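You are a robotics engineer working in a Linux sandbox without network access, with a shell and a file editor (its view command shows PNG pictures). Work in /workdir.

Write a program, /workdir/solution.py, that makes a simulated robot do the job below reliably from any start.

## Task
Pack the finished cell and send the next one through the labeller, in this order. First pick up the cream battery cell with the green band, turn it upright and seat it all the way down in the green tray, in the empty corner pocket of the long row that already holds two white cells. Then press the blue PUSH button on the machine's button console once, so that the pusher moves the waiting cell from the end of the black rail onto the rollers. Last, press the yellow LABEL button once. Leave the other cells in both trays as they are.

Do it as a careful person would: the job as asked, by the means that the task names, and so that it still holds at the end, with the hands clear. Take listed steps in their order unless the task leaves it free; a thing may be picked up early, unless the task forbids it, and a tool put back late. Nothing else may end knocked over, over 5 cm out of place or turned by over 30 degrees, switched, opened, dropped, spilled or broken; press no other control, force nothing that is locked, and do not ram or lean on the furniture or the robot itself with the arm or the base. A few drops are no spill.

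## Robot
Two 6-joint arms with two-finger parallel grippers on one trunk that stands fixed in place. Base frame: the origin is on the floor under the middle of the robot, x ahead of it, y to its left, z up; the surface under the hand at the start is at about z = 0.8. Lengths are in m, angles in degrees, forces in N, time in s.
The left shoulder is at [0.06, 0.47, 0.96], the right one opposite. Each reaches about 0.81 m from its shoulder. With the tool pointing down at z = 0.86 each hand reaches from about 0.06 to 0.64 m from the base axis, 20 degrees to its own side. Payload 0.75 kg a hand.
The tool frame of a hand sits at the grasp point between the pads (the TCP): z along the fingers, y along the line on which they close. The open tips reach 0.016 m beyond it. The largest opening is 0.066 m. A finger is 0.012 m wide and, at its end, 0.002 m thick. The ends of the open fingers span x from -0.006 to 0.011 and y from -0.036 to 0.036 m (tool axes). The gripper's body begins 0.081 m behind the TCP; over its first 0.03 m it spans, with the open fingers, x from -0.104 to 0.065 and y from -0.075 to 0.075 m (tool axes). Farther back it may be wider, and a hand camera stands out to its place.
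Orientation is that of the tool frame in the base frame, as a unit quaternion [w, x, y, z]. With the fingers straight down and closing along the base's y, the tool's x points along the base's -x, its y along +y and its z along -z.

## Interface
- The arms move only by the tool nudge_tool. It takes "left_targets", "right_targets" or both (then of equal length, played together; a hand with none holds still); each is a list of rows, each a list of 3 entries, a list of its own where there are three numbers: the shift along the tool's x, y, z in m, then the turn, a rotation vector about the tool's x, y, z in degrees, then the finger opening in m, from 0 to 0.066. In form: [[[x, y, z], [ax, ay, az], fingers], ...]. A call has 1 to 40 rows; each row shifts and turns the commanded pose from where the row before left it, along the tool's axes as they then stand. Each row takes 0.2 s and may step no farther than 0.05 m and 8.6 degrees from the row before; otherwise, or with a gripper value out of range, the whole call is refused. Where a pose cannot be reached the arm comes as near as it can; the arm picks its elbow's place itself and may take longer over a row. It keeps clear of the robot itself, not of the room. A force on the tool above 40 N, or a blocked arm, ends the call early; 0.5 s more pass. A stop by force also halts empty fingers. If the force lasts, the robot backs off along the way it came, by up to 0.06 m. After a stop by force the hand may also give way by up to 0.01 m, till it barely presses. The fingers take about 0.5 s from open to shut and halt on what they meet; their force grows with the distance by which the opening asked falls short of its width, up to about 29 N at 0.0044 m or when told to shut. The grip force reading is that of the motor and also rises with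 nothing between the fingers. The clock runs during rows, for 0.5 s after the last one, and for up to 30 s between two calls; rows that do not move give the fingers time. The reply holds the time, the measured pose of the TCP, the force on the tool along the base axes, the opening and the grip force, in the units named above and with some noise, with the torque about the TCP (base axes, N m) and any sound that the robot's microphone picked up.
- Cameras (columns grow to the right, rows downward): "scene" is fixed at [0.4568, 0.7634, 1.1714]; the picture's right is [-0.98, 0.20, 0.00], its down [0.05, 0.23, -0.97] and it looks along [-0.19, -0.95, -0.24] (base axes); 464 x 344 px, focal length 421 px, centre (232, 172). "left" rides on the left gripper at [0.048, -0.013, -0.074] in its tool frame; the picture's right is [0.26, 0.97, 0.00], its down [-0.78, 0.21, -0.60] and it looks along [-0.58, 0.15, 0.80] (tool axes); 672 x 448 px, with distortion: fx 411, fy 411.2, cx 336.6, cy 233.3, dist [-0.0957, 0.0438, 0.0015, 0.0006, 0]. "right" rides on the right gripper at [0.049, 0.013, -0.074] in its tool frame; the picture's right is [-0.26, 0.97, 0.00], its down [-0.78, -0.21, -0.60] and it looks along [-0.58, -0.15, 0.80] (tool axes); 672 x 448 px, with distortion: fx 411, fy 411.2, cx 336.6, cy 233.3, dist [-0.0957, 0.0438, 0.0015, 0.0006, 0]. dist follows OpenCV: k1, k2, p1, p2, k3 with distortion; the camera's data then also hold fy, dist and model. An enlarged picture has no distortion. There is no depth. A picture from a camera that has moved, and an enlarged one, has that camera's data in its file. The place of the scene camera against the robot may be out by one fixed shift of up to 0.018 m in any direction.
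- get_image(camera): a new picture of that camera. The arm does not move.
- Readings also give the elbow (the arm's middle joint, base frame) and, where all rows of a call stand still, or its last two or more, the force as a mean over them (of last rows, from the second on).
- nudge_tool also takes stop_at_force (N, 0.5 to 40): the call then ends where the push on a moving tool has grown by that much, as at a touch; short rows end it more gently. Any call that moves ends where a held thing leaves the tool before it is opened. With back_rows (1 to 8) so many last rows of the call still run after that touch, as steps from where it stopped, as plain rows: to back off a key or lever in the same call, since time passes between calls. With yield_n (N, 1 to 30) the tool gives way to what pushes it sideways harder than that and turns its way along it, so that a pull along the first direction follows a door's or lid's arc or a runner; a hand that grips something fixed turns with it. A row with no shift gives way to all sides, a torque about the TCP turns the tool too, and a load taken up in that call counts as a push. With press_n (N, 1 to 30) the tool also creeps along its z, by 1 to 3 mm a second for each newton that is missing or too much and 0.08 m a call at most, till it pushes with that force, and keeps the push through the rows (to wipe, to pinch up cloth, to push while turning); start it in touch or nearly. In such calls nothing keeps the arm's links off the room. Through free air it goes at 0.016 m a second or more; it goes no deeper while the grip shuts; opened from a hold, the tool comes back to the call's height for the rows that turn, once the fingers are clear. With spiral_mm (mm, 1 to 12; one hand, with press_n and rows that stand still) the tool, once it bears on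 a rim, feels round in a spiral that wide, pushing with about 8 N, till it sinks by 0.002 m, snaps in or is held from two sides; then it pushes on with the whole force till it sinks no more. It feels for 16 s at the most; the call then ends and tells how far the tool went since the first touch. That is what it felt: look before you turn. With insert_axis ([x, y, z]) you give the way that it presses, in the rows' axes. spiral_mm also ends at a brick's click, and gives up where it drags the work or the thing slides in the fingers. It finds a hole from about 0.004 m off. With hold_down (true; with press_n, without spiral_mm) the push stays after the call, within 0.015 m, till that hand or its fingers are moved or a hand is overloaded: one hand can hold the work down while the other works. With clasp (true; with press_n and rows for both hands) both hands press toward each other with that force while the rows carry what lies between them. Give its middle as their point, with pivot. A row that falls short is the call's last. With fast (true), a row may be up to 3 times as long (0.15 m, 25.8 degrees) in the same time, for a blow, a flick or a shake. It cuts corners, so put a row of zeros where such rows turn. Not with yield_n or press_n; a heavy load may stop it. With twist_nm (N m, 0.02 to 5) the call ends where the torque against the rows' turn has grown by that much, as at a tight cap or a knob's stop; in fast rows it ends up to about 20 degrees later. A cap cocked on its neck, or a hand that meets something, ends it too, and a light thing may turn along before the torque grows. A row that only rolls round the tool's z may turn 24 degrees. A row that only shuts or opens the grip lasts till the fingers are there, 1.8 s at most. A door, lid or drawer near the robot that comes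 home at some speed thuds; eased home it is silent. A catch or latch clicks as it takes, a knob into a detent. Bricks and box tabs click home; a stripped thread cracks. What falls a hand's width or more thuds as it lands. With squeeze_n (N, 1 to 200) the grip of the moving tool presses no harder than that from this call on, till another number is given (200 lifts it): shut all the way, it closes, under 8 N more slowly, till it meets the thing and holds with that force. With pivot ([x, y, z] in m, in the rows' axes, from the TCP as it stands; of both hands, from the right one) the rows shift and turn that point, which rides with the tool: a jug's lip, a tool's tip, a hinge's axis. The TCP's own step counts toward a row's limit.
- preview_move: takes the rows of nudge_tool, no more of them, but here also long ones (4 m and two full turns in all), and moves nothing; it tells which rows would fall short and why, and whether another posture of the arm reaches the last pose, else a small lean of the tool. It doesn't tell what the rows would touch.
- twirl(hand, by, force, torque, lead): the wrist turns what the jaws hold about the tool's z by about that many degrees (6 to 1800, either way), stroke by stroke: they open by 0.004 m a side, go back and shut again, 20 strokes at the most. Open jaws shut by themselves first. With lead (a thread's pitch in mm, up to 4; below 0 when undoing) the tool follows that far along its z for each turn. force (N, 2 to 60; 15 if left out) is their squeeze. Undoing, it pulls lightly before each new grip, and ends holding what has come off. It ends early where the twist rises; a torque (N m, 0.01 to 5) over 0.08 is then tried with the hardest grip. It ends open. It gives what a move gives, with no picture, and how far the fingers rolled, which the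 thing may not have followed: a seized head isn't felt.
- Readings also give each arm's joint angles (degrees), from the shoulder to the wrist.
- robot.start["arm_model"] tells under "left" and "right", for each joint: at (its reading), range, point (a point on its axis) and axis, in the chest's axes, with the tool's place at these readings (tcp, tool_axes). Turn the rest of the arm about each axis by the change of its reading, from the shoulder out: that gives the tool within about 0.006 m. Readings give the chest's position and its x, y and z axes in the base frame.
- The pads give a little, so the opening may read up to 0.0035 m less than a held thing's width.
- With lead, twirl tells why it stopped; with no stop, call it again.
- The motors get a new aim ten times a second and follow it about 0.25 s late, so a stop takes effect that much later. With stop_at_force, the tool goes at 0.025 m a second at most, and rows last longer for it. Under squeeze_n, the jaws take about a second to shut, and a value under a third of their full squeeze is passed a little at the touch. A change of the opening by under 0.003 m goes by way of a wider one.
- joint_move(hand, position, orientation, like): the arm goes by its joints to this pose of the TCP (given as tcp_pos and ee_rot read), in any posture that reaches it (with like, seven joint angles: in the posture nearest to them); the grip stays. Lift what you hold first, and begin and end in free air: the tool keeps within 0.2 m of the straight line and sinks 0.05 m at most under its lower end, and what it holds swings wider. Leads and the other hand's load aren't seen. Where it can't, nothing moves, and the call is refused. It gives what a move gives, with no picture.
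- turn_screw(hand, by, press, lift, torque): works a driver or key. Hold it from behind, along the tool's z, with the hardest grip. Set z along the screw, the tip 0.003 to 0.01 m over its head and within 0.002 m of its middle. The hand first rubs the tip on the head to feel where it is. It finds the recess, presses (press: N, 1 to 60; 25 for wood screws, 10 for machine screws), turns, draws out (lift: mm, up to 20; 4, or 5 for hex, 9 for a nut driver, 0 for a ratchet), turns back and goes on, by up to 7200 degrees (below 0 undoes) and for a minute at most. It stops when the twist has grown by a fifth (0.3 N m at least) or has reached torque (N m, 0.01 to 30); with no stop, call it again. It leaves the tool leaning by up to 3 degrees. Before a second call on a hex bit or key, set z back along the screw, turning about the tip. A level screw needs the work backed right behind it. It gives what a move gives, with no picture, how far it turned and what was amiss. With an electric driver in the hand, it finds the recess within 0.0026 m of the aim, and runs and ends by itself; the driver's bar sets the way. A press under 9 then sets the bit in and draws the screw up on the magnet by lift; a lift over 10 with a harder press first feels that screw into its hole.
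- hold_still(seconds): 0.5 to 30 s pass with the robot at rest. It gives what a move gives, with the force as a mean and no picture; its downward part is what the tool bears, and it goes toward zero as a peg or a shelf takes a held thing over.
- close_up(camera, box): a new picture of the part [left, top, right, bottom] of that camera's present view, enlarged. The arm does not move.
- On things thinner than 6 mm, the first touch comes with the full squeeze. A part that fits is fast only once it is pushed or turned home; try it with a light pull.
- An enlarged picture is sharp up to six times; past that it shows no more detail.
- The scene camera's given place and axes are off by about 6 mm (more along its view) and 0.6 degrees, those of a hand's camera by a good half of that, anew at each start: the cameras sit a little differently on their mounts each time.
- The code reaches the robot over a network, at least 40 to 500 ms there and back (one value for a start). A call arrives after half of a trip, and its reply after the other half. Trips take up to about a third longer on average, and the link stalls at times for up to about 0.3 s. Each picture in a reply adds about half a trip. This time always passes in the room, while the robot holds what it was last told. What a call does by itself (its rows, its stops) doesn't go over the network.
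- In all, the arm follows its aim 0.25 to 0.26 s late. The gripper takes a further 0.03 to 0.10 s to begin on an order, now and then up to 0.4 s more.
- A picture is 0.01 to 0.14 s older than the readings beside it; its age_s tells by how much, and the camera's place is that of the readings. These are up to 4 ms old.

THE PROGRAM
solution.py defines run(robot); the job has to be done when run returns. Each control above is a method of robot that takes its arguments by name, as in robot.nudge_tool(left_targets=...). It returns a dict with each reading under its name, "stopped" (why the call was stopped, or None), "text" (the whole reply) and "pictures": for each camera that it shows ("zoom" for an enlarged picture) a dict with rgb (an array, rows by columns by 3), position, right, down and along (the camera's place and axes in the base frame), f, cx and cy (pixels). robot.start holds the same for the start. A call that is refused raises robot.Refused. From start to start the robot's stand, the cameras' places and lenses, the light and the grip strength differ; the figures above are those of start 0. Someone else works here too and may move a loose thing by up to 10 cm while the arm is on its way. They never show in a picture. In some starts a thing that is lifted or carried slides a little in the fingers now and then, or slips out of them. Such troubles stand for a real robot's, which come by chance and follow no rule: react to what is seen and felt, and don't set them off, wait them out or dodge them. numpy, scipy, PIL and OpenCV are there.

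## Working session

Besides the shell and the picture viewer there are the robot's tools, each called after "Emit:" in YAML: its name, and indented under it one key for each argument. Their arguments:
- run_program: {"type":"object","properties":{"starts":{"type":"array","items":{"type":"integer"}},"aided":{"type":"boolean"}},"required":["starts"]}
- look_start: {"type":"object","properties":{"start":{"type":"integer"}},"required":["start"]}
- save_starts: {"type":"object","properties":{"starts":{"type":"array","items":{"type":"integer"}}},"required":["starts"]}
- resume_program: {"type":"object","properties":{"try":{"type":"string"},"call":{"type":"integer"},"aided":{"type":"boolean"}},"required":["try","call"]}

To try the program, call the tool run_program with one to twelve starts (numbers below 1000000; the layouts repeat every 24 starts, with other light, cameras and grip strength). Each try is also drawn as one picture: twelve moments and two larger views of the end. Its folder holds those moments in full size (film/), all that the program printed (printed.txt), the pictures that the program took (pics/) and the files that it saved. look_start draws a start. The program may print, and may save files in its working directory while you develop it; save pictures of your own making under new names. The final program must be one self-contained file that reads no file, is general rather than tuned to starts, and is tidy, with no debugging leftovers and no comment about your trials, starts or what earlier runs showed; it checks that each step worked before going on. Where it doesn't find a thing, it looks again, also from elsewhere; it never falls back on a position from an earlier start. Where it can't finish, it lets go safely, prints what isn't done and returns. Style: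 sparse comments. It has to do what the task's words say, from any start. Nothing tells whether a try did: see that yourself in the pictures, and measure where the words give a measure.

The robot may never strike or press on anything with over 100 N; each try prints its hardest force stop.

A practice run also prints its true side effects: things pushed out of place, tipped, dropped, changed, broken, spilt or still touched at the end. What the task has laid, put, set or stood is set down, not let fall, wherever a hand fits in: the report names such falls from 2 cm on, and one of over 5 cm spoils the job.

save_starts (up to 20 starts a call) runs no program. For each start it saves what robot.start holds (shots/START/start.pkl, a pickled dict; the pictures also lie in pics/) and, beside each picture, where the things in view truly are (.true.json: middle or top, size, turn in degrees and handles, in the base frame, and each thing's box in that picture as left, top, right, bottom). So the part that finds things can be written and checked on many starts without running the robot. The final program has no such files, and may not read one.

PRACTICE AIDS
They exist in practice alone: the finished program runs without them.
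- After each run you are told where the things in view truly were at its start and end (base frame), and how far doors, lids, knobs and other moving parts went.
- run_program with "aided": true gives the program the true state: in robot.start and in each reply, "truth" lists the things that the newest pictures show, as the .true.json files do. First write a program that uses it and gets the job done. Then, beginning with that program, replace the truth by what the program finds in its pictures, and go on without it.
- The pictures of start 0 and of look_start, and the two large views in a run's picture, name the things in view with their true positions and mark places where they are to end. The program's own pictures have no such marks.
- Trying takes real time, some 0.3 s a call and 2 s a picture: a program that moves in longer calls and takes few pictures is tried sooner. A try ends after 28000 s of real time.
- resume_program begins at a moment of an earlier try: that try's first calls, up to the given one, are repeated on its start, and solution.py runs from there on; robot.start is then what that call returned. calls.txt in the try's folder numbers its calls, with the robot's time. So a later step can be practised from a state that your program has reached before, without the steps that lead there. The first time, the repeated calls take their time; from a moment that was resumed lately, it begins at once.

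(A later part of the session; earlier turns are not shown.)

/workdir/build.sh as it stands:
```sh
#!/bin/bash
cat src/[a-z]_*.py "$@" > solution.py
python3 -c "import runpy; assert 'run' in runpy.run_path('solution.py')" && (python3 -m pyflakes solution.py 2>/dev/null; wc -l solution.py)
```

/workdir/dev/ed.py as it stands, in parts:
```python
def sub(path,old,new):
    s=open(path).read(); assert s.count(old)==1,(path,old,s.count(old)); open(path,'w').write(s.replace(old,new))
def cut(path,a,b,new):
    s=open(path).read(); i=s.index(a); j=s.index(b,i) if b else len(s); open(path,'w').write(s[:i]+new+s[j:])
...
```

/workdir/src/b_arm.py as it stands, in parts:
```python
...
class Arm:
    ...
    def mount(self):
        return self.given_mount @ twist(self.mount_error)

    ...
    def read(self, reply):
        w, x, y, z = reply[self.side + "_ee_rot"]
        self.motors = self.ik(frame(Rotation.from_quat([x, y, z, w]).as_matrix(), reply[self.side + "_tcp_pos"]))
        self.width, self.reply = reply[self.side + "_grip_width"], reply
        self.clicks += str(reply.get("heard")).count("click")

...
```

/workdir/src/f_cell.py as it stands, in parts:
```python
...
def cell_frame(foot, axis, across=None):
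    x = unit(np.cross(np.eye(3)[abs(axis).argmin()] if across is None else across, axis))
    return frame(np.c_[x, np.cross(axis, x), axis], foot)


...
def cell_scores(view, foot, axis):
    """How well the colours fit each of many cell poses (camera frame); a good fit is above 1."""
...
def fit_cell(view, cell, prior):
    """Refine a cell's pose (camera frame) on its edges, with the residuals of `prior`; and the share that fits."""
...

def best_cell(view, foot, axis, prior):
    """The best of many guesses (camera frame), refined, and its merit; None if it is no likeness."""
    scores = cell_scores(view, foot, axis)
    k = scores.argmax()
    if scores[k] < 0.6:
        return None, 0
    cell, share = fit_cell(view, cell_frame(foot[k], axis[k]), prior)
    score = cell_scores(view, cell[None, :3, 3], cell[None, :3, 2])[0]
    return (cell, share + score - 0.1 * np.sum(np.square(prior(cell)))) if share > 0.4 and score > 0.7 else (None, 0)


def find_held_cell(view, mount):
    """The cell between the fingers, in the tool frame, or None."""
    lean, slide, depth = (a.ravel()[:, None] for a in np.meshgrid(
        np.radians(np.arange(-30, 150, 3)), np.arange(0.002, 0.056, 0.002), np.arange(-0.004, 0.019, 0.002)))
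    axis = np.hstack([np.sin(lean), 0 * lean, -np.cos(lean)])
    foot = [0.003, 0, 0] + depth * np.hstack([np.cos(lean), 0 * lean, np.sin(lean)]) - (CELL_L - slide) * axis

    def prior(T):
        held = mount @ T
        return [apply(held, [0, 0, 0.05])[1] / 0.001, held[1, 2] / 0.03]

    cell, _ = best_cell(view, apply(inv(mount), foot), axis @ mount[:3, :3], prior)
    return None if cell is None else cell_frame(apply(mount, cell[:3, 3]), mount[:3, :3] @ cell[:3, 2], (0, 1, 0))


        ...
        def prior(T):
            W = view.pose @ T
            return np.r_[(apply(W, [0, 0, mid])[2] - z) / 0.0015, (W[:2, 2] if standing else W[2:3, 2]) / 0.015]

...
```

```bash
cd /workdir && cat src/g_console.py src/h_room.py src/i_plan.py
```

```text
# ---------------------------------------------------------------- the button console
# Its frame lies on top of the blue button, with x toward the display and the yellow button at -y.

BUTTON_TOP, BUTTON_PITCH = 0.061, 0.040
PUSH, LABEL = 0, 1
BUTTONS = np.array([[0, 0, 0], [0, -BUTTON_PITCH, 0]])
CONSOLE_AND_MACHINE = [((-0.038, -0.21, -1), (0.085, 0.07, -0.008)),  # the console
                       ((-0.02, -0.2, -1), (0.085, -0.145, 0.027)),  # its emergency stop and main switch
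                       ((-0.022, 0.095, -1), (0.085, 0.27, 0.014)),  # the infeed tray
                       ((-0.04, 0.27, -1), (1, 1, 0.05)),  # the bench beyond that
                       ((-0.032, -0.33, -1), (0.2, -0.232, 0.22)),  # the near post with its beam
                       ((-0.04, -1, -1), (1, -0.33, 0.05)),  # the bench beyond that
                       ((0.13, -1, -1), (1, 1, 0.26))]  # the machine


def button_spots(view):
    """The middles of all blue, yellow and green things that could be buttons."""
    r, g, b = np.moveaxis(view.rgb, -1, 0)
    masks = ((b > 1.5 * r + 15) & (b > 1.15 * g + 5),
             (r > 1.7 * b + 25) & (g > 1.3 * b + 15) & (r > 0.97 * g) & (g > 0.55 * r),
             (g > 1.5 * r + 15) & (g > 1.2 * b + 5))
    spots = []
    for mask in masks:
        spots.append([])
        for blob in blobs(mask, 30):
            pts = view.on_plane(blob, TABLE + BUTTON_TOP - 0.002)
            centre, sides, _ = cv2.minAreaRect(pts[:, :2].astype(np.float32))
            if view.inside(blob).all() and 0.013 < min(sides) < 0.024 and max(sides) < 0.032:
                spots[-1].append(np.r_[centre, TABLE + BUTTON_TOP])
    return spots


def find_console(view):
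    """The console, from its blue, yellow and green buttons in a row, or None."""
    rows = [(abs(np.linalg.norm(yellow - blue) - BUTTON_PITCH) + np.linalg.norm(green + blue - 2 * yellow), blue, yellow)
            for blue, yellow, green in itertools.product(*button_spots(view))]
    misfit, blue, yellow = min(rows, key=lambda row: row[0], default=(1, None, None))
    return frame(rz(heading(blue - yellow) - 90), blue) if misfit < 0.01 else None



# ---------------------------------------------------------------- keeping clear

HAND_BODY = np.vstack([lattice((-0.03, -0.075, -0.111), (0.03, 0.075, -0.081)),
                       lattice((0.03, -0.035, -0.115), (0.065, 0.035, -0.078)),
                       lattice((-0.105, -0.023, -0.14), (-0.03, 0.023, -0.094))])
LINK_RADIUS = 0.04


@functools.cache
def finger_points(width):
    return np.array([(x, side * y, 0.016 - back) for back in np.linspace(0, 0.096, 9) for side in (-1, 1)
                     for x in (max(-0.0016 - 0.35 * back, -0.022), min(0.0083 + 0.2 * back, 0.022))
                     for y in (width / 2, width / 2 + 0.003 + 0.42 * back)])


class Room:
    """Boxes that stand for what the arms have to keep clear of."""

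    def __init__(self, tray, filled, console):
        self.boxes = []
        self.add(np.eye(4), (-1, -1, 0), (0.19, 1, TABLE + 0.035))
        self.add(np.eye(4), (-0.08, -0.08, 0), (0.08, 0.08, 2))
        if tray is None or console is None:
            self.add(np.eye(4), (0, -1, 0), (1, 1, TABLE + 0.09))
            self.add(np.eye(4), (0.48, -1, 0), (1, 1, TABLE + 0.28))
            return
        self.add(tray, (*-TRAY_HALF, -1), (*TRAY_HALF, 0))
        for pocket in POCKETS[filled]:
            self.add(tray, pocket - [CELL_R, CELL_R, 1], pocket + [CELL_R, CELL_R, CELL_L - POCKET_DEPTH])
        for low, high in CONSOLE_AND_MACHINE:
            self.add(console, low, high)

    def add(self, place, low, high):
        self.boxes.append((inv(place), (np.add(low, high)) / 2, np.subtract(high, low) / 2))

    def distance(self, pts):
        back, centre, half = (np.array(part) for part in zip(*self.boxes))
        beyond = abs(pts @ back[:, :3, :3].transpose(0, 2, 1) + (back[:, :3, 3] - centre)[:, None]) - half[:, None]
        return (np.linalg.norm(np.maximum(beyond, 0), axis=-1) + np.minimum(beyond.max(-1), 0)).min(0)

    def cell_clearance(self, cell):
        return self.distance(apply(cell, np.linspace(0.005, CELL_L - 0.005, 5)[:, None] * UP)).min() - CELL_R

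    def clearance(self, arm, q, width, held=None):
        """The least distance of the hand, the forearm and a held cell from anything. Fingers may go near the table."""
        T = arm.fk(q)
        wrist = T[:3, 3] - arm.hand * T[:3, 2]
        elbow = wrist - arm.fore * rz(arm.sign * q[0]) @ ry(q[1] + q[2])[:, 2]
        links = np.vstack([np.linspace(apply(T, [0, 0, -0.13]), wrist, 3), np.linspace(wrist, elbow, 8)])
        fingers, body = apply(T, finger_points(width)), apply(T, HAND_BODY)
        gaps = [self.distance(np.vstack([fingers, body])).min(), self.distance(links).min() - LINK_RADIUS,
                fingers[:, 2].min() - TABLE + 0.015, body[:, 2].min() - TABLE, links[:, 2].min() - TABLE - LINK_RADIUS]
        if held is not None:
            gaps += [self.cell_clearance(T @ held), lowest(T @ held) - TABLE]
        return min(gaps)

    def comfort(self, arm, poses, width):
        """Above 0 if the arm can take these poses; 1 with ample room, in its joints and around it."""
        postures = [arm.ik(T) for T in poses]
        slack = min(min(arm.slack(q) / 10, (q[2] - 20) / 50, (q[4] - 5) / 35) for q in postures)
        return min(slack, 1, *((self.clearance(arm, q, width) - 0.005) / 0.015 for q in postures if slack > 0))

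    def raised(self, arm, poses, margin, width, held=None):
        """Postures for a path, raised no more than it takes to keep the margin; None if that is out of reach."""
        lifts = []
        for T in poses:
            lift = 0.0
            while (gap := self.clearance(arm, arm.ik(shifted(T, lift * UP)), width, held)) < margin:
                lift += max(margin - gap, 0.004)
                if lift > 0.2:
                    return None
            lifts.append(lift)
        lifts = ndimage.uniform_filter1d(ndimage.maximum_filter1d(lifts, 5), 3)
        path = [arm.ik(shifted(T, lift * UP)) for T, lift in zip(poses, lifts)]
        ends = [arm.ik(poses[0]), arm.ik(poses[-1])]
        smooth = abs(np.diff(path, axis=0)).max() < 40
        return path + ends[1:] if smooth and min(map(arm.slack, path)) > min(0, *map(arm.slack, ends)) - 2 else None

    def route(self, arm, start, goal, width):
        """Postures that lead an empty hand to the goal, or None."""
        poses = [arm.fk(q) for q in np.linspace(start, goal, 6 + int(abs(goal - start).max() / 5))]
        return self.raised(arm, poses, 0.03, width) or self.raised(arm, poses, 0.015, width)

    def carry(self, arm, start, goal, held):
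        """Postures that take a held cell low over the table, turning it early or late as suits the arm; or None."""
        first, last, grip = arm.ik(start), arm.ik(goal), middle(held)
        a, b = apply(start, grip), apply(goal, grip)
        t = np.linspace(0, 1, 12 + int(abs(last - first).max() / 5))
        paths = []
        for early in (0.4, 0.2, 0, -0.2, -0.4):
            turn, move = (np.clip((t - max(e, 0)) / (1 - abs(e)), 0, 1) for e in (-early, early))
            turns = [arm.fk(first + (last - first) * k)[:3, :3] for k in turn]
            poses = [frame(R, a + (b - a) * k - R @ grip) for R, k in zip(turns, move)]
            paths.append(self.raised(arm, poses, 0.013, 2 * CELL_R, held))
        return max(filter(None, paths), key=lambda path: min(map(arm.slack, path)), default=None)


# ---------------------------------------------------------------- planning
# `held` is the cell's frame in the tool frame, so that the tool's pose is the cell's times its inverse.

RELEASE = 0.044
TIP = np.array([0.0033, 0, 0.016])


def lying(centre, azimuth):
    """A cell on its side with its foot toward the azimuth."""
    return frame(rz(azimuth) @ ry(-90), centre) @ frame(pos=(0, 0, -CELL_L / 2))


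def hold(lean, height=0.055, flip=0):
    """A grasp at this height of the cell, with the fingers leaning from square toward its foot."""
    tool = frame(hand_rot(0, lean) @ rz(flip), (CELL_L / 2 - height, 0, 0.009))
    return inv(tool) @ lying((0, 0, 0), 0)


def as_resting(cell, azimuth):
    """The cell exactly level, or exactly upright and turned to the azimuth."""
    if cell[2, 2] > 0.7:
        return frame(rz(azimuth), middle(cell) - CELL_L / 2 * UP)
    return lying(middle(cell), heading(-cell[:, 2]))


def backed_off(T, share=1.0):
    return shifted(T, share * (0.03 * UP - 0.035 * T[:3, 2]))


def camera_at(arm, target, azimuth, tilt, distance):
    """The tool pose that shows the target just above the fingertips."""
    R, mount = hand_rot(azimuth, tilt), arm.mount
    return frame(R, target - R @ apply(mount, distance * unit(np.array([0, -0.18, 1]))))


def grasp_comfort(room, arm, cell, held, width=OPEN):
    grasp = cell @ inv(held)
    return room.comfort(arm, [grasp, backed_off(grasp)], width)


def best_seating(room, arm, held, tray, pocket):
    """How well the arm can seat the cell as held, and at which azimuth; facing the tray shows it best."""
    rim = apply(tray, pocket)
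    inward = heading(rim - tray[:3, 3])
    options = [(grasp_comfort(room, arm, frame(rz(a), rim - POCKET_DEPTH * UP), held, RELEASE), a) for a in range(0, 360, 10)]
    return max(((c + 0.1 * (np.cos(np.radians(a - inward)) - 1), a) for c, a in options if c > 0), default=(-1, None))


def seating_holds(room, arms, tray, pocket):
    """The arms and grasps that can seat the cell, each with its merit."""
    options = [(best_seating(room, arm, hold(lean), tray, pocket)[0] - 0.015 * abs(lean - 35), arm, hold(lean))
               for arm in arms for lean in (35, 29, 42, 50)]
    return [option for option in options if option[0] > -0.5]


def best_grasp(room, cell, holds):
    """The merit, arm, hold and azimuth of the best way to take the cell."""
    options = [(merit + comfort, arm, held, a) for merit, arm, held in holds
               for a in (range(0, 360, 15) if cell[2, 2] > 0.7 else [0])
               if (comfort := grasp_comfort(room, arm, as_resting(cell, a), held)) > 0.1]
    return max(options, key=lambda option: option[0], default=None)


def free_places(room, near):
    """Poses of the cell lying on free table, nearest first."""
    spots = lattice((0.29, -0.3, TABLE + CELL_R), (0.41, 0.35, TABLE + CELL_R), 0.04)
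    for spot in sorted(spots, key=lambda p: np.linalg.norm(p - near)):
        for azimuth in range(0, 360, 30):
            if room.cell_clearance(lying(spot, azimuth)) > 0.03:
                yield lying(spot, azimuth)


def best_laying(room, arm, start, held, holds):
    """Where to lay a held cell so that it can be taken afresh with one of these holds, and the way there."""
    fallback = None
    for cell in free_places(room, apply(start, middle(held))):
        for place in (cell, cell @ frame(rz(180))):
            if grasp_comfort(room, arm, place, held, RELEASE) < 0.4:
                continue
            after = best_grasp(room, cell, holds)
            merit = after[0] if after else -1
            if fallback is None or merit > fallback[0]:
                if path := room.carry(arm, start, shifted(place, 0.015 * UP) @ inv(held), held):
                    fallback = merit, place, path
            if fallback and (fallback[0] > 1.4 or not holds):
                return fallback
    return fallback


def pressing_pose(R, spot):
    """The tool pose that puts the lowest edge of the shut fingertips on the spot."""
    return frame(R, spot - R @ (TIP - [0.005 * np.clip(5 * R[2, 0], -1, 1), 0, 0]))


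def best_pressing(room, arms, console):
    """The arm and the orientation that suit both buttons best."""
    options, buttons = [], apply(console, BUTTONS)
    for arm, azimuth, tilt in itertools.product(arms, range(-90, 91, 10), range(0, 46, 5)):
        R = hand_rot(azimuth, tilt)
        comfort = room.comfort(arm, [pressing_pose(R, b + h * UP) for b in buttons for h in (0.008, 0.04)], 0.0)
        if comfort > 0:
            twisted = abs(arm.ik(pressing_pose(R, buttons.mean(0)))[3])
            options.append((comfort - 0.007 * tilt - 0.004 * twisted, arm, R))
    if not options:
        raise Failed("the buttons are out of reach")
    return max(options, key=lambda option: option[0])[1:]
```

```bash
cd /workdir && cat src/j_job.py
```

```text
# ---------------------------------------------------------------- the job

HOVER = 0.014
SURVEY = [(40, 18, 0.32), (180, -45, 0.25), (80, 18, 0.28), (-90, -50, 0.25)]  # the right arm's azimuth, tilt, distance
SEARCH = [(40, 10, 0.3), (180, -35, 0.3), (60, 30, 0.3), (-90, -35, 0.3), (0, 20, 0.3), (130, -10, 0.25)]
SWEEP = [np.array([x, y, TABLE]) for x in (0.35, 0.48) for y in (0.08, -0.08, 0.24, -0.24, 0.4, -0.4)]


class Job:
    def __init__(self, robot):
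        self.robot = robot
        self.arms = [Arm(robot, "left"), Arm(robot, "right")]
        self.calibration = Calibration(self.arms)
        self.tray = self.console = self.cell = self.held = self.pocket = None
        self.filled = np.zeros(len(POCKETS), bool)
        self.seated = False

    def room(self):
        room = Room(self.tray, self.filled, self.console)
        if self.seated:
            room.add(self.cell, (-CELL_R, -CELL_R, 0), (CELL_R, CELL_R, CELL_L))
        return room

    def go(self, arm, goal):
        """Take an empty hand to a posture, with the other one parked. False if it does not get there."""
        for other in self.arms:
            if other is not arm:
                self.park(other)
        room = self.room()
        path = room.route(arm, arm.q, goal, arm.grip)
        if path is None:
            legs = room.route(arm, arm.q, PARK, arm.grip), room.route(arm, PARK, goal, arm.grip)
            path = legs[0] + legs[1] if all(legs) else None
        try:
            if path:
                arm.follow(path, speed=0.6)
        except Stopped:
            arm.rise(0.03)
            return False
        return bool(path)

    def park(self, arm):
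        for _ in range(4):
            if arm.parked:
                return
            if path := self.room().route(arm, arm.q, PARK, arm.grip):
                with contextlib.suppress(Stopped):
                    return arm.follow(path, speed=0.6, free=False)
            arm.rise(0.03)
        raise Failed(f"the {arm.side} arm has no clear way back")

    def look_from(self, arm, target, azimuth, tilt, distance):
        """A picture of the target, or None if the arm cannot get there. Notes the console in passing."""
        pose = camera_at(arm, target, arm.sign * azimuth, tilt, distance)
        if self.room().comfort(arm, [pose], OPEN) < 0.3 or not self.go(arm, arm.ik(pose)):
            return None
        view = arm.look()
        if self.console is None:
            self.note_console(view)
        return view

    def look_around(self, spots, each=2):
        """Pictures of these spots and then of the whole bench, from several sides."""
        for spot in list(spots) + SWEEP:
            arms = sorted(self.arms, key=lambda arm: np.linalg.norm(arm.pose[:3, 3] - spot))
            views = (self.look_from(arm, spot, *how) for arm in arms for how in SEARCH)
            yield from itertools.islice(filter(None, views), each)

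    def note_console(self, view):
        console = find_console(view)
        if console is not None:
            self.console = console
        return console is not None

    def note_cell(self, view):
        cell = find_resting_cell(view, self.tray)
        if cell is not None:
            self.cell = cell
        return cell is not None

    def survey(self):
        """Find the tray and the console, and calibrate both arms on the tray."""
        start = [View(pic) for pic in self.robot.start["pictures"].values()]
        patches = [view.on_plane(blob, TABLE + TRAY_TOP) for view in start for blob in blobs(greenness(view)[1], 300)[:2]]
        hints = [np.median(p, 0) for p in patches if 0.02 < p.std(0).max() < 0.07]
        for arm in self.arms:
            self.park(arm)
        pictures, sightings = {arm: [] for arm in self.arms}, {arm: [] for arm in self.arms}
        for spot, arm in itertools.product(hints + SWEEP, self.arms):
            if len(sightings[arm]) >= 2 and arm in self.calibration.fingers:
                continue
            for how in SURVEY:
                view = self.look_from(arm, spot if self.tray is None else self.tray[:3, 3], *how)
                if view is None:
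                    continue
                pictures[arm].append(view)
                if len(pictures[arm]) > 1 and (fingers := find_fingers(pictures[arm], arm.mount)):
                    self.calibration.fingers[arm] = fingers
                if (seen := find_tray(view, self.filled)) is not None:
                    sightings[arm].append((view, self.calibration.add_tray(arm, view, seen)))
                    self.tray = self.calibration.tray
        if not all(sightings.values()):
            raise Failed("the green tray was not found")
        self.filled = filled_pockets(sum(sightings.values(), []))
        self.pocket = goal_pocket(self.filled)
        views = [arm.placed(view) for arm in self.arms for view in pictures[arm]]
        if not any(map(self.note_console, itertools.chain(views, self.look_around([])))):
            raise Failed("the console was not found")
        any(map(self.note_cell, views + start))

    def find_tray_again(self, view):
        """Follow the tray to where this picture shows it."""
        seen = confirm_tray(view, self.tray, self.filled)
        if seen is None and (seen := find_tray(view, self.filled)) is not None:
            seen = max((seen, seen @ frame(rz(180))), key=lambda T: (view.pose @ T)[:3, 0] @ self.tray[:3, 0])
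        if seen is not None:
            now = view.pose @ seen
            rim = apply(now, self.pocket)
            self.tray = frame(rz(heading(now[:, 0])), rim) @ frame(pos=-self.pocket)
        return seen is not None

    def find_cell(self):
        near = (arm.look() for arm in self.arms if not arm.parked)
        for view in itertools.chain(near, self.look_around([] if self.cell is None else [middle(self.cell)], each=3)):
            self.find_tray_again(view)
            if self.note_cell(view):
                return
        raise Failed("the cream cell was not found")

    def pick(self, arm, held, azimuth):
        """Close in on the cell, looking at each step. False if it is no longer where it was."""
        grasp = as_resting(self.cell, azimuth) @ inv(held)
        if not self.go(arm, arm.ik(backed_off(grasp))):
            return False
        for share, leeway in ((0.35, 0.015), (0, 0.008), (0, 0.006)):
            found = self.note_cell(arm.look()) and not self.is_seated()
            before, grasp = grasp, as_resting(self.cell, azimuth) @ inv(held)
            if not found or np.linalg.norm((grasp - before)[:3, 3]) > leeway or angle(grasp[:3, 1], before[:3, 1]) > 12:
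                arm.line(backed_off(before), speed=0.2)
                return False
            if share or np.linalg.norm((grasp - arm.pose)[:3, 3]) > 0.005:
                arm.line(backed_off(grasp, share), speed=0.15)
            arm.settle(backed_off(grasp, share)[:3, 3])
        arm.set_grip(0.03)
        arm.set_grip(0.0)
        self.held = held
        self.check_grip(arm)
        arm.line(shifted(arm.pose, (0.015 + max(self.tray[2, 3] - lowest(self.cell), 0) * self.in_tray()) * UP), speed=0.15)
        self.check_grip(arm)
        return True

    def in_tray(self):
        return bool((abs(apply(inv(self.tray), middle(self.cell))[:2]) < TRAY_HALF).all())

    def check_grip(self, arm):
        if abs(arm.width - 2 * CELL_R) > 0.005:
            raise Stopped("the cell is not between the fingers")

    def gauge(self, arm):
        """Measure how the cell sits in the fingers; the picture is returned."""
        self.check_grip(arm)
        view = arm.look()
        held = find_held_cell(view, arm.mount)
        if held is not None:
            self.held = held
        return view

    def let_go(self, arm):
        self.cell, self.held = arm.pose @ self.held, None
        arm.set_grip(RELEASE)
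        arm.line(backed_off(arm.pose), speed=0.15)
        arm.set_grip(OPEN)

    def lay_down(self, arm, holds):
        laying = best_laying(self.room(), arm, arm.pose, self.held, holds)
        if laying is None:
            raise Failed("there is no free place to lay the cell")
        _, place, path = laying
        arm.follow(path)
        self.check_grip(arm)
        arm.approach(middle(self.held), middle(place) + 0.004 * UP)
        arm.touch_down(middle(self.held), middle(place))
        self.let_go(arm)

    def bring(self, arm):
        """Hold the cell upright over the pocket, as one picture shows both. False if this grasp will not do."""
        azimuth = None
        for _ in range(6):
            rim = apply(self.tray, self.pocket)
            if azimuth is None:
                azimuth = best_seating(self.room(), arm, self.held, self.tray, self.pocket)[1]
            if azimuth is None:
                return False
            goal = frame(rz(azimuth), rim + HOVER * UP) @ inv(self.held)
            if row_size(arm.pose, goal) < 0.6:
                arm.line(goal, speed=0.15)
            elif path := self.room().carry(arm, arm.pose, goal, self.held):
                arm.follow(path)
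            else:
                return False
            if not self.find_tray_again(self.gauge(arm)):
                self.back_away(arm)
            cell = arm.pose @ self.held
            off = np.linalg.norm(cell[:3, 3] - apply(self.tray, self.pocket) - HOVER * UP)
            if off < 0.005 and angle(cell[:3, 2], UP) < 2:
                return True
            if off > 0.015 or angle(cell[:3, 2], UP) > 5:
                azimuth = None
        return False

    def back_away(self, arm):
        """Look for the tray from farther off, with the cell in the hand."""
        start = arm.pose
        for shift in ((0.04, 0, -0.04), (0.07, 0.05, -0.06), (0.07, -0.05, -0.06), (0.12, 0, -0.08)):
            pose = start @ frame(pos=shift)
            if self.room().comfort(arm, [pose], 2 * CELL_R) > 0:
                arm.line(pose, speed=0.3)
                if self.find_tray_again(self.gauge(arm)):
                    return
        raise Failed("the green tray is no longer to be seen")

    def feel_in(self, arm, rim):
        """Set the foot down short of the pocket's middle and slide it outward, pressing lightly, until it drops in."""
        foot, outward = self.held[:3, 3], arm.outward(rim)
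        arm.approach(foot, rim - 0.001 * outward + 0.003 * UP)
        for along in np.linspace(-0.001, 0.0025, 7):
            arm.step_down(foot, rim + along * outward, 0, push=0.45)
            if apply(arm.pose, foot)[2] < rim[2] - 0.003:
                arm.touch_down(foot, rim - POCKET_DEPTH * UP)
                return

    def seat(self, arm):
        """Put the held cell into its pocket and let go. False if it would not go in."""
        for aside in (0, 0, 0.0012, -0.0012, 0, 0.0024, -0.0024):
            if not self.bring(arm):
                return False
            rim = apply(self.tray, self.pocket)
            self.feel_in(arm, rim + aside * np.cross(UP, arm.outward(rim)))
            self.find_tray_again(self.gauge(arm))
            height = apply(arm.pose, self.held[:3, 3])[2] - self.tray[2, 3]
            if height < 0.004 - POCKET_DEPTH:
                self.let_go(arm)
                return True
            arm.rise(HOVER - height)
        return False

    def is_seated(self):
        foot = as_resting(self.cell, 0)[:3, 3] - apply(self.tray, self.pocket - POCKET_DEPTH * UP)
        return self.cell[2, 2] > 0.98 and np.linalg.norm(foot) < 0.009

    def recover(self, arm):
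        """After a stop: keep what is still held, else open and rise."""
        if self.held is not None and abs(arm.width - 2 * CELL_R) > 0.005:
            self.cell, self.held = arm.pose @ self.held, None
        if self.held is None:
            arm.set_grip(OPEN)
        arm.rise(0.03)

    def pack(self):
        arm, fresh = None, self.cell is not None
        for _ in range(12):
            try:
                holds = seating_holds(self.room(), self.arms, self.tray, self.pocket)
                if not holds:
                    raise Failed("the pocket is out of reach")
                if self.held is None:
                    if not fresh:
                        self.find_cell()
                    fresh = False
                    if self.is_seated():
                        self.seated = True
                        return
                    plan = best_grasp(self.room(), self.cell, holds)
                    _, arm, held, azimuth = plan or self.turning_grasp()
                    if not self.pick(arm, held, azimuth):
                        continue
                    if plan is None:
                        self.lay_down(arm, holds)
                        continue
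                self.gauge(arm)
                if not self.seat(arm):
                    self.lay_down(arm, holds)
            except Stopped:
                for each in self.arms:
                    if each is arm or not each.parked:
                        self.recover(each)
        raise Failed("the cell would not go into its pocket")

    def turning_grasp(self):
        """Any grasp from above, for a cell that has to be laid elsewhere first."""
        holds = [(-0.01 * abs(lean) - 0.002 * flip, arm, hold(lean, CELL_L / 2, flip))
                 for arm in self.arms for lean in (0, 15, -15, 30, -30, 45, -45) for flip in (0, 180)]
        plan = best_grasp(self.room(), self.cell, holds)
        if plan is None:
            raise Failed("the cell lies where no hand can take it")
        return plan

    def aim_and_poke(self, arm, R, button):
        """Bring the shut fingers just above a button and push it, if it is to be seen there from close by."""
        expected = apply(self.console, BUTTONS[button])
        if not self.go(arm, arm.ik(pressing_pose(R, expected + 0.04 * UP))):
            return
        arm.line(pressing_pose(R, expected + 0.022 * UP), speed=0.2)
        for spot in button_spots(arm.look())[button]:
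            if np.linalg.norm(spot - expected) < 0.015:
                stroke = -0.01 * UP - 0.0015 * arm.outward(spot)
                ready = pressing_pose(R, spot + 0.0015 * arm.outward(spot) - stroke)[:3, 3]
                arm.settle(ready + 0.012 * UP)
                arm.approach(np.zeros(3), ready)
                return arm.poke(TIP, stroke)

    def press(self, button):
        """Press a button once; only a stroke that gave no click is repeated."""
        for _ in range(4):
            arm, R = best_pressing(self.room(), self.arms, self.console)
            clicks = arm.clicks
            arm.set_grip(0.0)
            with contextlib.suppress(Stopped):
                self.aim_and_poke(arm, R, button)
            arm.rise(0.02)
            if arm.clicks > clicks:
                self.robot.hold_still(seconds=4)
                return
            arm.set_grip(OPEN)
            any(map(self.note_console, self.look_around([self.console[:3, 3]])))
        raise Failed("the button did not click")

    def withdraw(self):
        """Put down whatever is still held and take both hands out of the way."""
        for arm in self.arms:
            if self.held is not None and arm.grip == 0:
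                self.lay_down(arm, [])
            self.park(arm)


def run(robot):
    job = Job(robot)
    steps = {"find the tray and the console": job.survey,
             "seat the cream cell in the green tray": job.pack,
             "press PUSH": lambda: job.press(PUSH),
             "press LABEL": lambda: job.press(LABEL)}
    try:
        for name in list(steps):
            steps[name]()
            del steps[name]
    except (Failed, Stopped, robot.Refused) as trouble:
        print(f"Not done: {'; '.join(steps)} ({trouble}).")
    try:
        job.withdraw()
    except (Failed, Stopped, robot.Refused) as trouble:
        print(f"Not done: take the hands clear ({trouble}).")
```

```bash
cd /workdir && cat dev/t_held3.py dev/ed.py dev/spy.py dev/trace.py; cat dev/exp12.py; ls dev; ls runs 2>/dev/null | tail -5; ls; nproc
```

```text
import pickle,runpy,numpy as np,cv2,sys,time,inspect
M=runpy.run_path('solution.py'); globals().update({k:v for k,v in M.items() if not k.startswith('__')})
np.set_printoptions(precision=1,suppress=True,linewidth=200)
res=pickle.load(open('dev/held.pkl','rb')); t0=time.time(); errs=[]
for d in sorted({r['d'] for r in res}):
    rs=[r for r in res if r['d']==d]
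    H=[find_held_cell(View(r['pic']),r['mount']) for r in rs]
    F=np.array([h[:3,3] if h is not None else [9,9,9] for h in H]); e=1000*np.linalg.norm(F-np.median(F,0),axis=1); errs+=list(e)
    if e.max()>0.9: print(d,[(r['i'],round(x,1)) for r,x in zip(rs,e) if x>0.9])
print('median %.2f 90%% %.2f'%(np.median(errs),np.percentile(errs,90)),'s/pic %.2f'%((time.time()-t0)/len(res)))
def sub(path,old,new):
    s=open(path).read(); assert s.count(old)==1,(path,old,s.count(old)); open(path,'w').write(s.replace(old,new))
def cut(path,a,b,new):
    s=open(path).read(); i=s.index(a); j=s.index(b,i) if b else len(s); open(path,'w').write(s[:i]+new+s[j:])
A,F,G,H,I,J='src/b_arm.py src/f_cell.py src/g_console.py src/h_room.py src/i_plan.py src/j_job.py'.split()

# ---- development wrapper: logs every reply
import pickle as _pk
class Spy:
    def __init__(s,robot):
        s._r=robot; s.start=robot.start; s.Refused=robot.Refused; s.log=[('start',{},robot.start)]; s.truth={}; s.t=0; s._see(robot.start)
    def _see(s,r):
        s.t=r.get('time_s',s.t)
        for x in r.get('truth') or []:
            s.truth[x['name']]=x
    def __getattr__(s,n):
        def f(**kw):
            r=getattr(s._r,n)(**kw); s.log.append((n,kw,r)); s._see(r); return r
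        return f
    def save(s): _pk.dump(s.log,open('log.pkl','wb'))

import time as _time, traceback as _tb
_run=run
def _mm(v): return np.round(1000*np.asarray(v),1)
def _wrap(cls,name,post=None):
    f=getattr(cls,name)
    def g(self,*a,**k):
        try: r=f(self,*a,**k)
        except Exception as e:
            if not getattr(e,'told',0): _out('EXC',name,repr(e)); e.told=1
            raise
        _out(name,r if isinstance(r,(bool,np.bool_)) else '',*(post(self,a,r) if post else ()))
        return r
    setattr(cls,name,g)
_lines=[]
def _out(*a):
    _lines.append('%d t%.0f '%(len(_spy.log)-1,_spy.t)+' '.join(str(x) for x in a))
def _true(n='labelled cell'):
    c=_spy.truth.get(n); return (c.get('centre'),c.get('yaw'),c.get('tilt')) if c else ''
def _foot(j,arm): return 'foot-rim',_mm(apply(arm.pose,j.held[:3,3])-apply(j.tray,j.pocket)),'tilt',np.degrees((arm.pose@j.held)[:2,2]).round(1),_true()
def run(robot):
    global _spy
    np.set_printoptions(precision=1,suppress=True,linewidth=200)
    _spy=Spy(robot)
    _wrap(Job,'survey',lambda j,a,r:([x.offsets.round(1) for x in j.arms],'n',len(j.calibration.sightings),len(j.calibration.places),'cost',round(j.calibration.cost,1),'tray',_mm(j.tray[:3,3]),'con',_mm(j.console[:3,3]),round(heading(j.console[:,0]),1)))
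    _wrap(Job,'note_cell',lambda j,a,r:(_mm(middle(j.cell)),round(heading(-j.cell[:,2])),round(j.cell[2,2],2),_true()) if r else ())
    _wrap(Job,'pick',lambda j,a,r:(a[0].side,a[0].q.round(),a[0].width,_true()))
    _wrap(Job,'gauge',lambda j,a,r:(_mm(j.held[:3,3]),np.degrees(j.held[:2,2]).round(1)))
    _wrap(Job,'bring',lambda j,a,r:(a[0].q.round(),*_foot(j,a[0])))
    _wrap(Job,'feel_in',lambda j,a,r:_foot(j,a[0]))
    _wrap(Job,'aim_and_poke',lambda j,a,r:(a[0].side,a[0].q.round(),a[0].clicks))
    _wrap(Job,'press',lambda j,a,r:('clicks',[x.clicks for x in j.arms]))
    for n in ('seat','lay_down','recover','back_away','find_cell','pack','turning_grasp'): _wrap(Job,n)
    _wrap(Job,'find_tray_again',lambda j,a,r:(_mm(j.tray[:3,3]),))
    _wrap(Job,'note_console',lambda j,a,r:(_mm(j.console[:3,3]),) if r else ())
    def _rt(A,d):
        o=unit((A.pose[:3,3]-A.shoulder)*[1,1,0]); return _mm([d@o,d@np.cross(UP,o),d[2]])
    _wrap(Arm,'step_down',lambda A,a,r:('r,t,z',_rt(A,apply(A.pose,a[0])-a[1])))
    t0=_time.process_time()
    try: _run(_spy)
    except Exception: print(_tb.format_exc()[-900:])
    finally:
        _spy.save(); open('trace.txt','w').write('\n'.join(_lines)+'\n'); print('cpu %.0f'%(_time.process_time()-t0),'heard',[(i,r['heard']) for i,(n,k,r) in enumerate(_spy.log) if r.get('heard')],{n:sum(' %s '%n in l for l in _lines) for n in ('pick','feel_in','lay_down','recover','back_away','EXC')})

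# ---- what changes on the way down
def _seat(self, arm):
    for k in range(4):
        if not self.bring(arm): break
        rim0=apply(self.tray,self.pocket); o=arm.outward(rim0); B=np.array([o,np.cross(UP,o),UP]); foot=self.held[:3,3].copy()
        _out('TRIAL',k,'q',np.array2string(arm.motors,precision=2),'enc',_mm(B@(apply(arm.pose,foot)-rim0)))
        low=0
        for i in range(14):
            z=apply(arm.pose,foot)[2]-rim0[2]
            low+=z<0.0012
            if low>2 or z<-0.003: break
            arm.step_down(foot,rim0,0.002,push=0.02*(z<0.002))
            self.find_tray_again(self.gauge(arm))
            _out('STEP','q',np.array2string(arm.motors,precision=2),'enc',_mm(B@(apply(arm.pose,foot)-rim0)),'rim',_mm(B@(apply(self.tray,self.pocket)-rim0)),'held',_mm(B@arm.pose[:3,:3]@(self.held[:3,3]-foot)),'yaw %.1f'%heading(self.tray[:,0]))
        arm.rise(HOVER+self.tray[2,3]-apply(arm.pose,self.held[:3,3])[2])
    raise SystemExit
Job.seat=_seat
_run0=_run
def _run(r):
    try: _run0(r)
    except SystemExit: pass
base0.py
ed.py
errdata.pkl
exp1.py
exp10.py
exp11.py
exp12.py
exp2.py
exp3.py
exp4.py
exp5.py
exp6.py
exp7.py
exp8.py
exp9.py
foot.pkl
held.pkl
held_fits.png
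kin0.py
lib.py
replay.py
run_main.py
spy.py
t_bias.py
t_btn.py
t_carry.py
t_cell.py
t_dims.py
t_err.py
t_err2.py
t_finger.py
t_foot.py
t_fric.py
t_fric2.py
t_fric3.py
t_fric4.py
t_held.py
t_held2.py
t_held3.py
t_inhand.py
t_j.py
t_map.py
t_mount.py
t_plan.py
t_track.py
t_tray.py
tr.sh
trace.py
035_start23
035_start5
035_start6
035_start7
035_start8
build.sh
dev
lst.py
mont.py
pics
runs
shots
solution.py
src
start0
2
```

```bash
cd /workdir && cat > /tmp/e.py <<'E'
exec(open('dev/ed.py').read())
cut(F,'def best_cell','def find_held_cell','''def best_cell(view, foot, axis, prior, tries=1):
    """The best of many guesses (camera frame), refined, and its merit; None if it is no likeness."""
    scores, best = cell_scores(view, foot, axis), (None, 0)
    for _ in range(tries):
        k = scores.argmax()
        if scores[k] < 0.6:
            break
        cell, share = fit_cell(view, cell_frame(foot[k], axis[k]), prior)
        score = cell_scores(view, cell[None, :3, 3], cell[None, :3, 2])[0]
        merit = share + score - 0.1 * np.sum(np.square(prior(cell)))
        if share > 0.4 and score > 0.7 and (best[0] is None or merit > best[1]):
            best = cell, merit
        scores[np.linalg.norm(foot - foot[k], axis=1) < 0.002] = 0
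    return best


''')
sub(F,'held[1, 2] / 0.03]','held[1, 2] / 0.015]')
sub(F,'axis @ mount[:3, :3], prior)','axis @ mount[:3, :3], prior, tries=4)')
E
python3 /tmp/e.py && ./build.sh && python3 dev/t_held3.py
```

```text
1369 solution.py
runs/030_start0 [(32, np.float64(6.2))]
runs/030_start10 [(53, np.float64(2.9))]
runs/030_start12 [(143, np.float64(2.1))]
runs/031_start12 [(69, np.float64(1.1))]
runs/031_start13 [(34, np.float64(2.2)), (53, np.float64(1.1))]
runs/031_start14 [(140, np.float64(2.9))]
runs/031_start15 [(54, np.float64(1.2)), (70, np.float64(1.2))]
runs/031_start16 [(96, np.float64(1.7))]
runs/031_start17 [(36, np.float64(6.2)), (54, np.float64(3.4))]
runs/031_start18 [(49, np.float64(2.5))]
runs/035_start20 [(51, np.float64(2.9))]
runs/035_start21 [(53, np.float64(2.2))]
runs/035_start5 [(52, np.float64(2.0))]
runs/035_start6 [(52, np.float64(1.1))]
runs/035_start7 [(47, np.float64(1.0))]
runs/035_start8 [(35, np.float64(3.8)), (54, np.float64(1.1))]
median 0.20 90% 1.70 s/pic 1.35
```

```bash
cd /workdir && cat dev/t_held2.py
```

```text
import pickle,runpy,numpy as np,cv2,sys
M=runpy.run_path('solution.py'); globals().update({k:v for k,v in M.items() if not k.startswith('__')})
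res=pickle.load(open('dev/held.pkl','rb'))
ims=[]
for d,i in (('035_start22',35),('035_start22',38),('035_start22',52),('035_start22',57),('031_start15',54),('031_start15',70)):
    r=[r for r in res if r['d'].endswith(d) and r['i']==i][0]; v=View(r['pic']); cell=inv(r['mount'])@r['held']
    px=v.pixels(cell_edges(cell)[0]); c=((px.min(0)+px.max(0))/2).astype(int); x0,y0=max(c[0]-100,0),max(c[1]-100,0)
    im=cv2.resize(np.asarray(r['pic']['rgb'])[y0:y0+200,x0:x0+200,::-1].copy(),(440,440),interpolation=cv2.INTER_CUBIC)
    for p in px: cv2.circle(im,tuple(((p-[x0,y0]+0.5)*2.2).astype(int)),1,(0,0,255),-1)
    ims.append(im)
cv2.imwrite('dev/held_fits.png',np.vstack([np.hstack(ims[:3]),np.hstack(ims[3:])]))
```

```bash
cd /workdir && sed -i "s/for d,i in .*/for d,i in (('030_start0',32),('031_start17',36),('035_start8',35),('031_start17',54),('030_start10',53),('035_start20',51)):/; s/cell=inv(r\['mount'\])@r\['held'\]/cell=inv(r['mount'])@find_held_cell(v,r['mount'])/" dev/t_held2.py && python3 dev/t_held2.py
```

```text
(no output)
```

View /workdir/dev/held_fits.png

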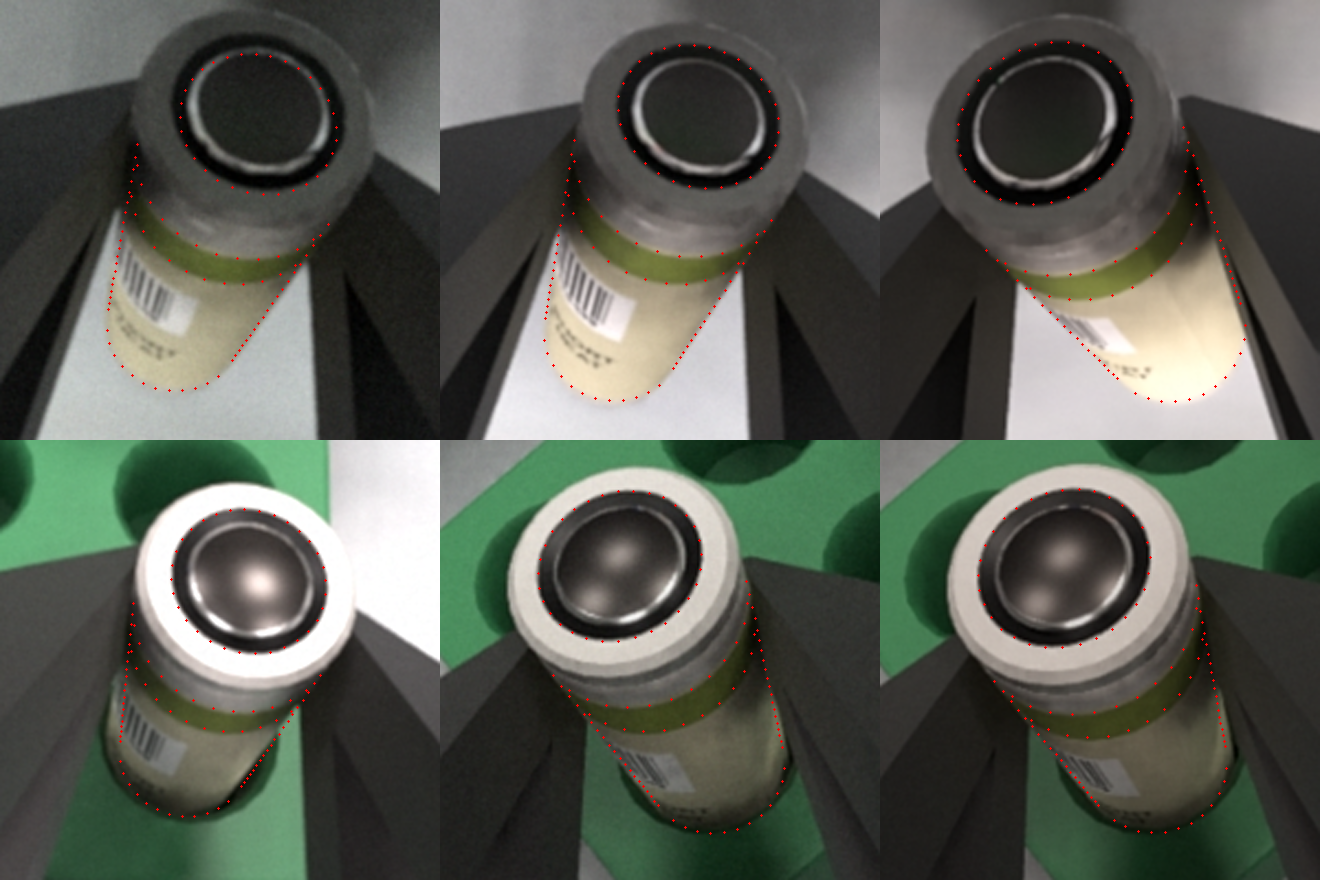

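```bash
cd /workdir && ./build.sh dev/spy.py dev/trace.py
```

```text
1427 solution.py
```

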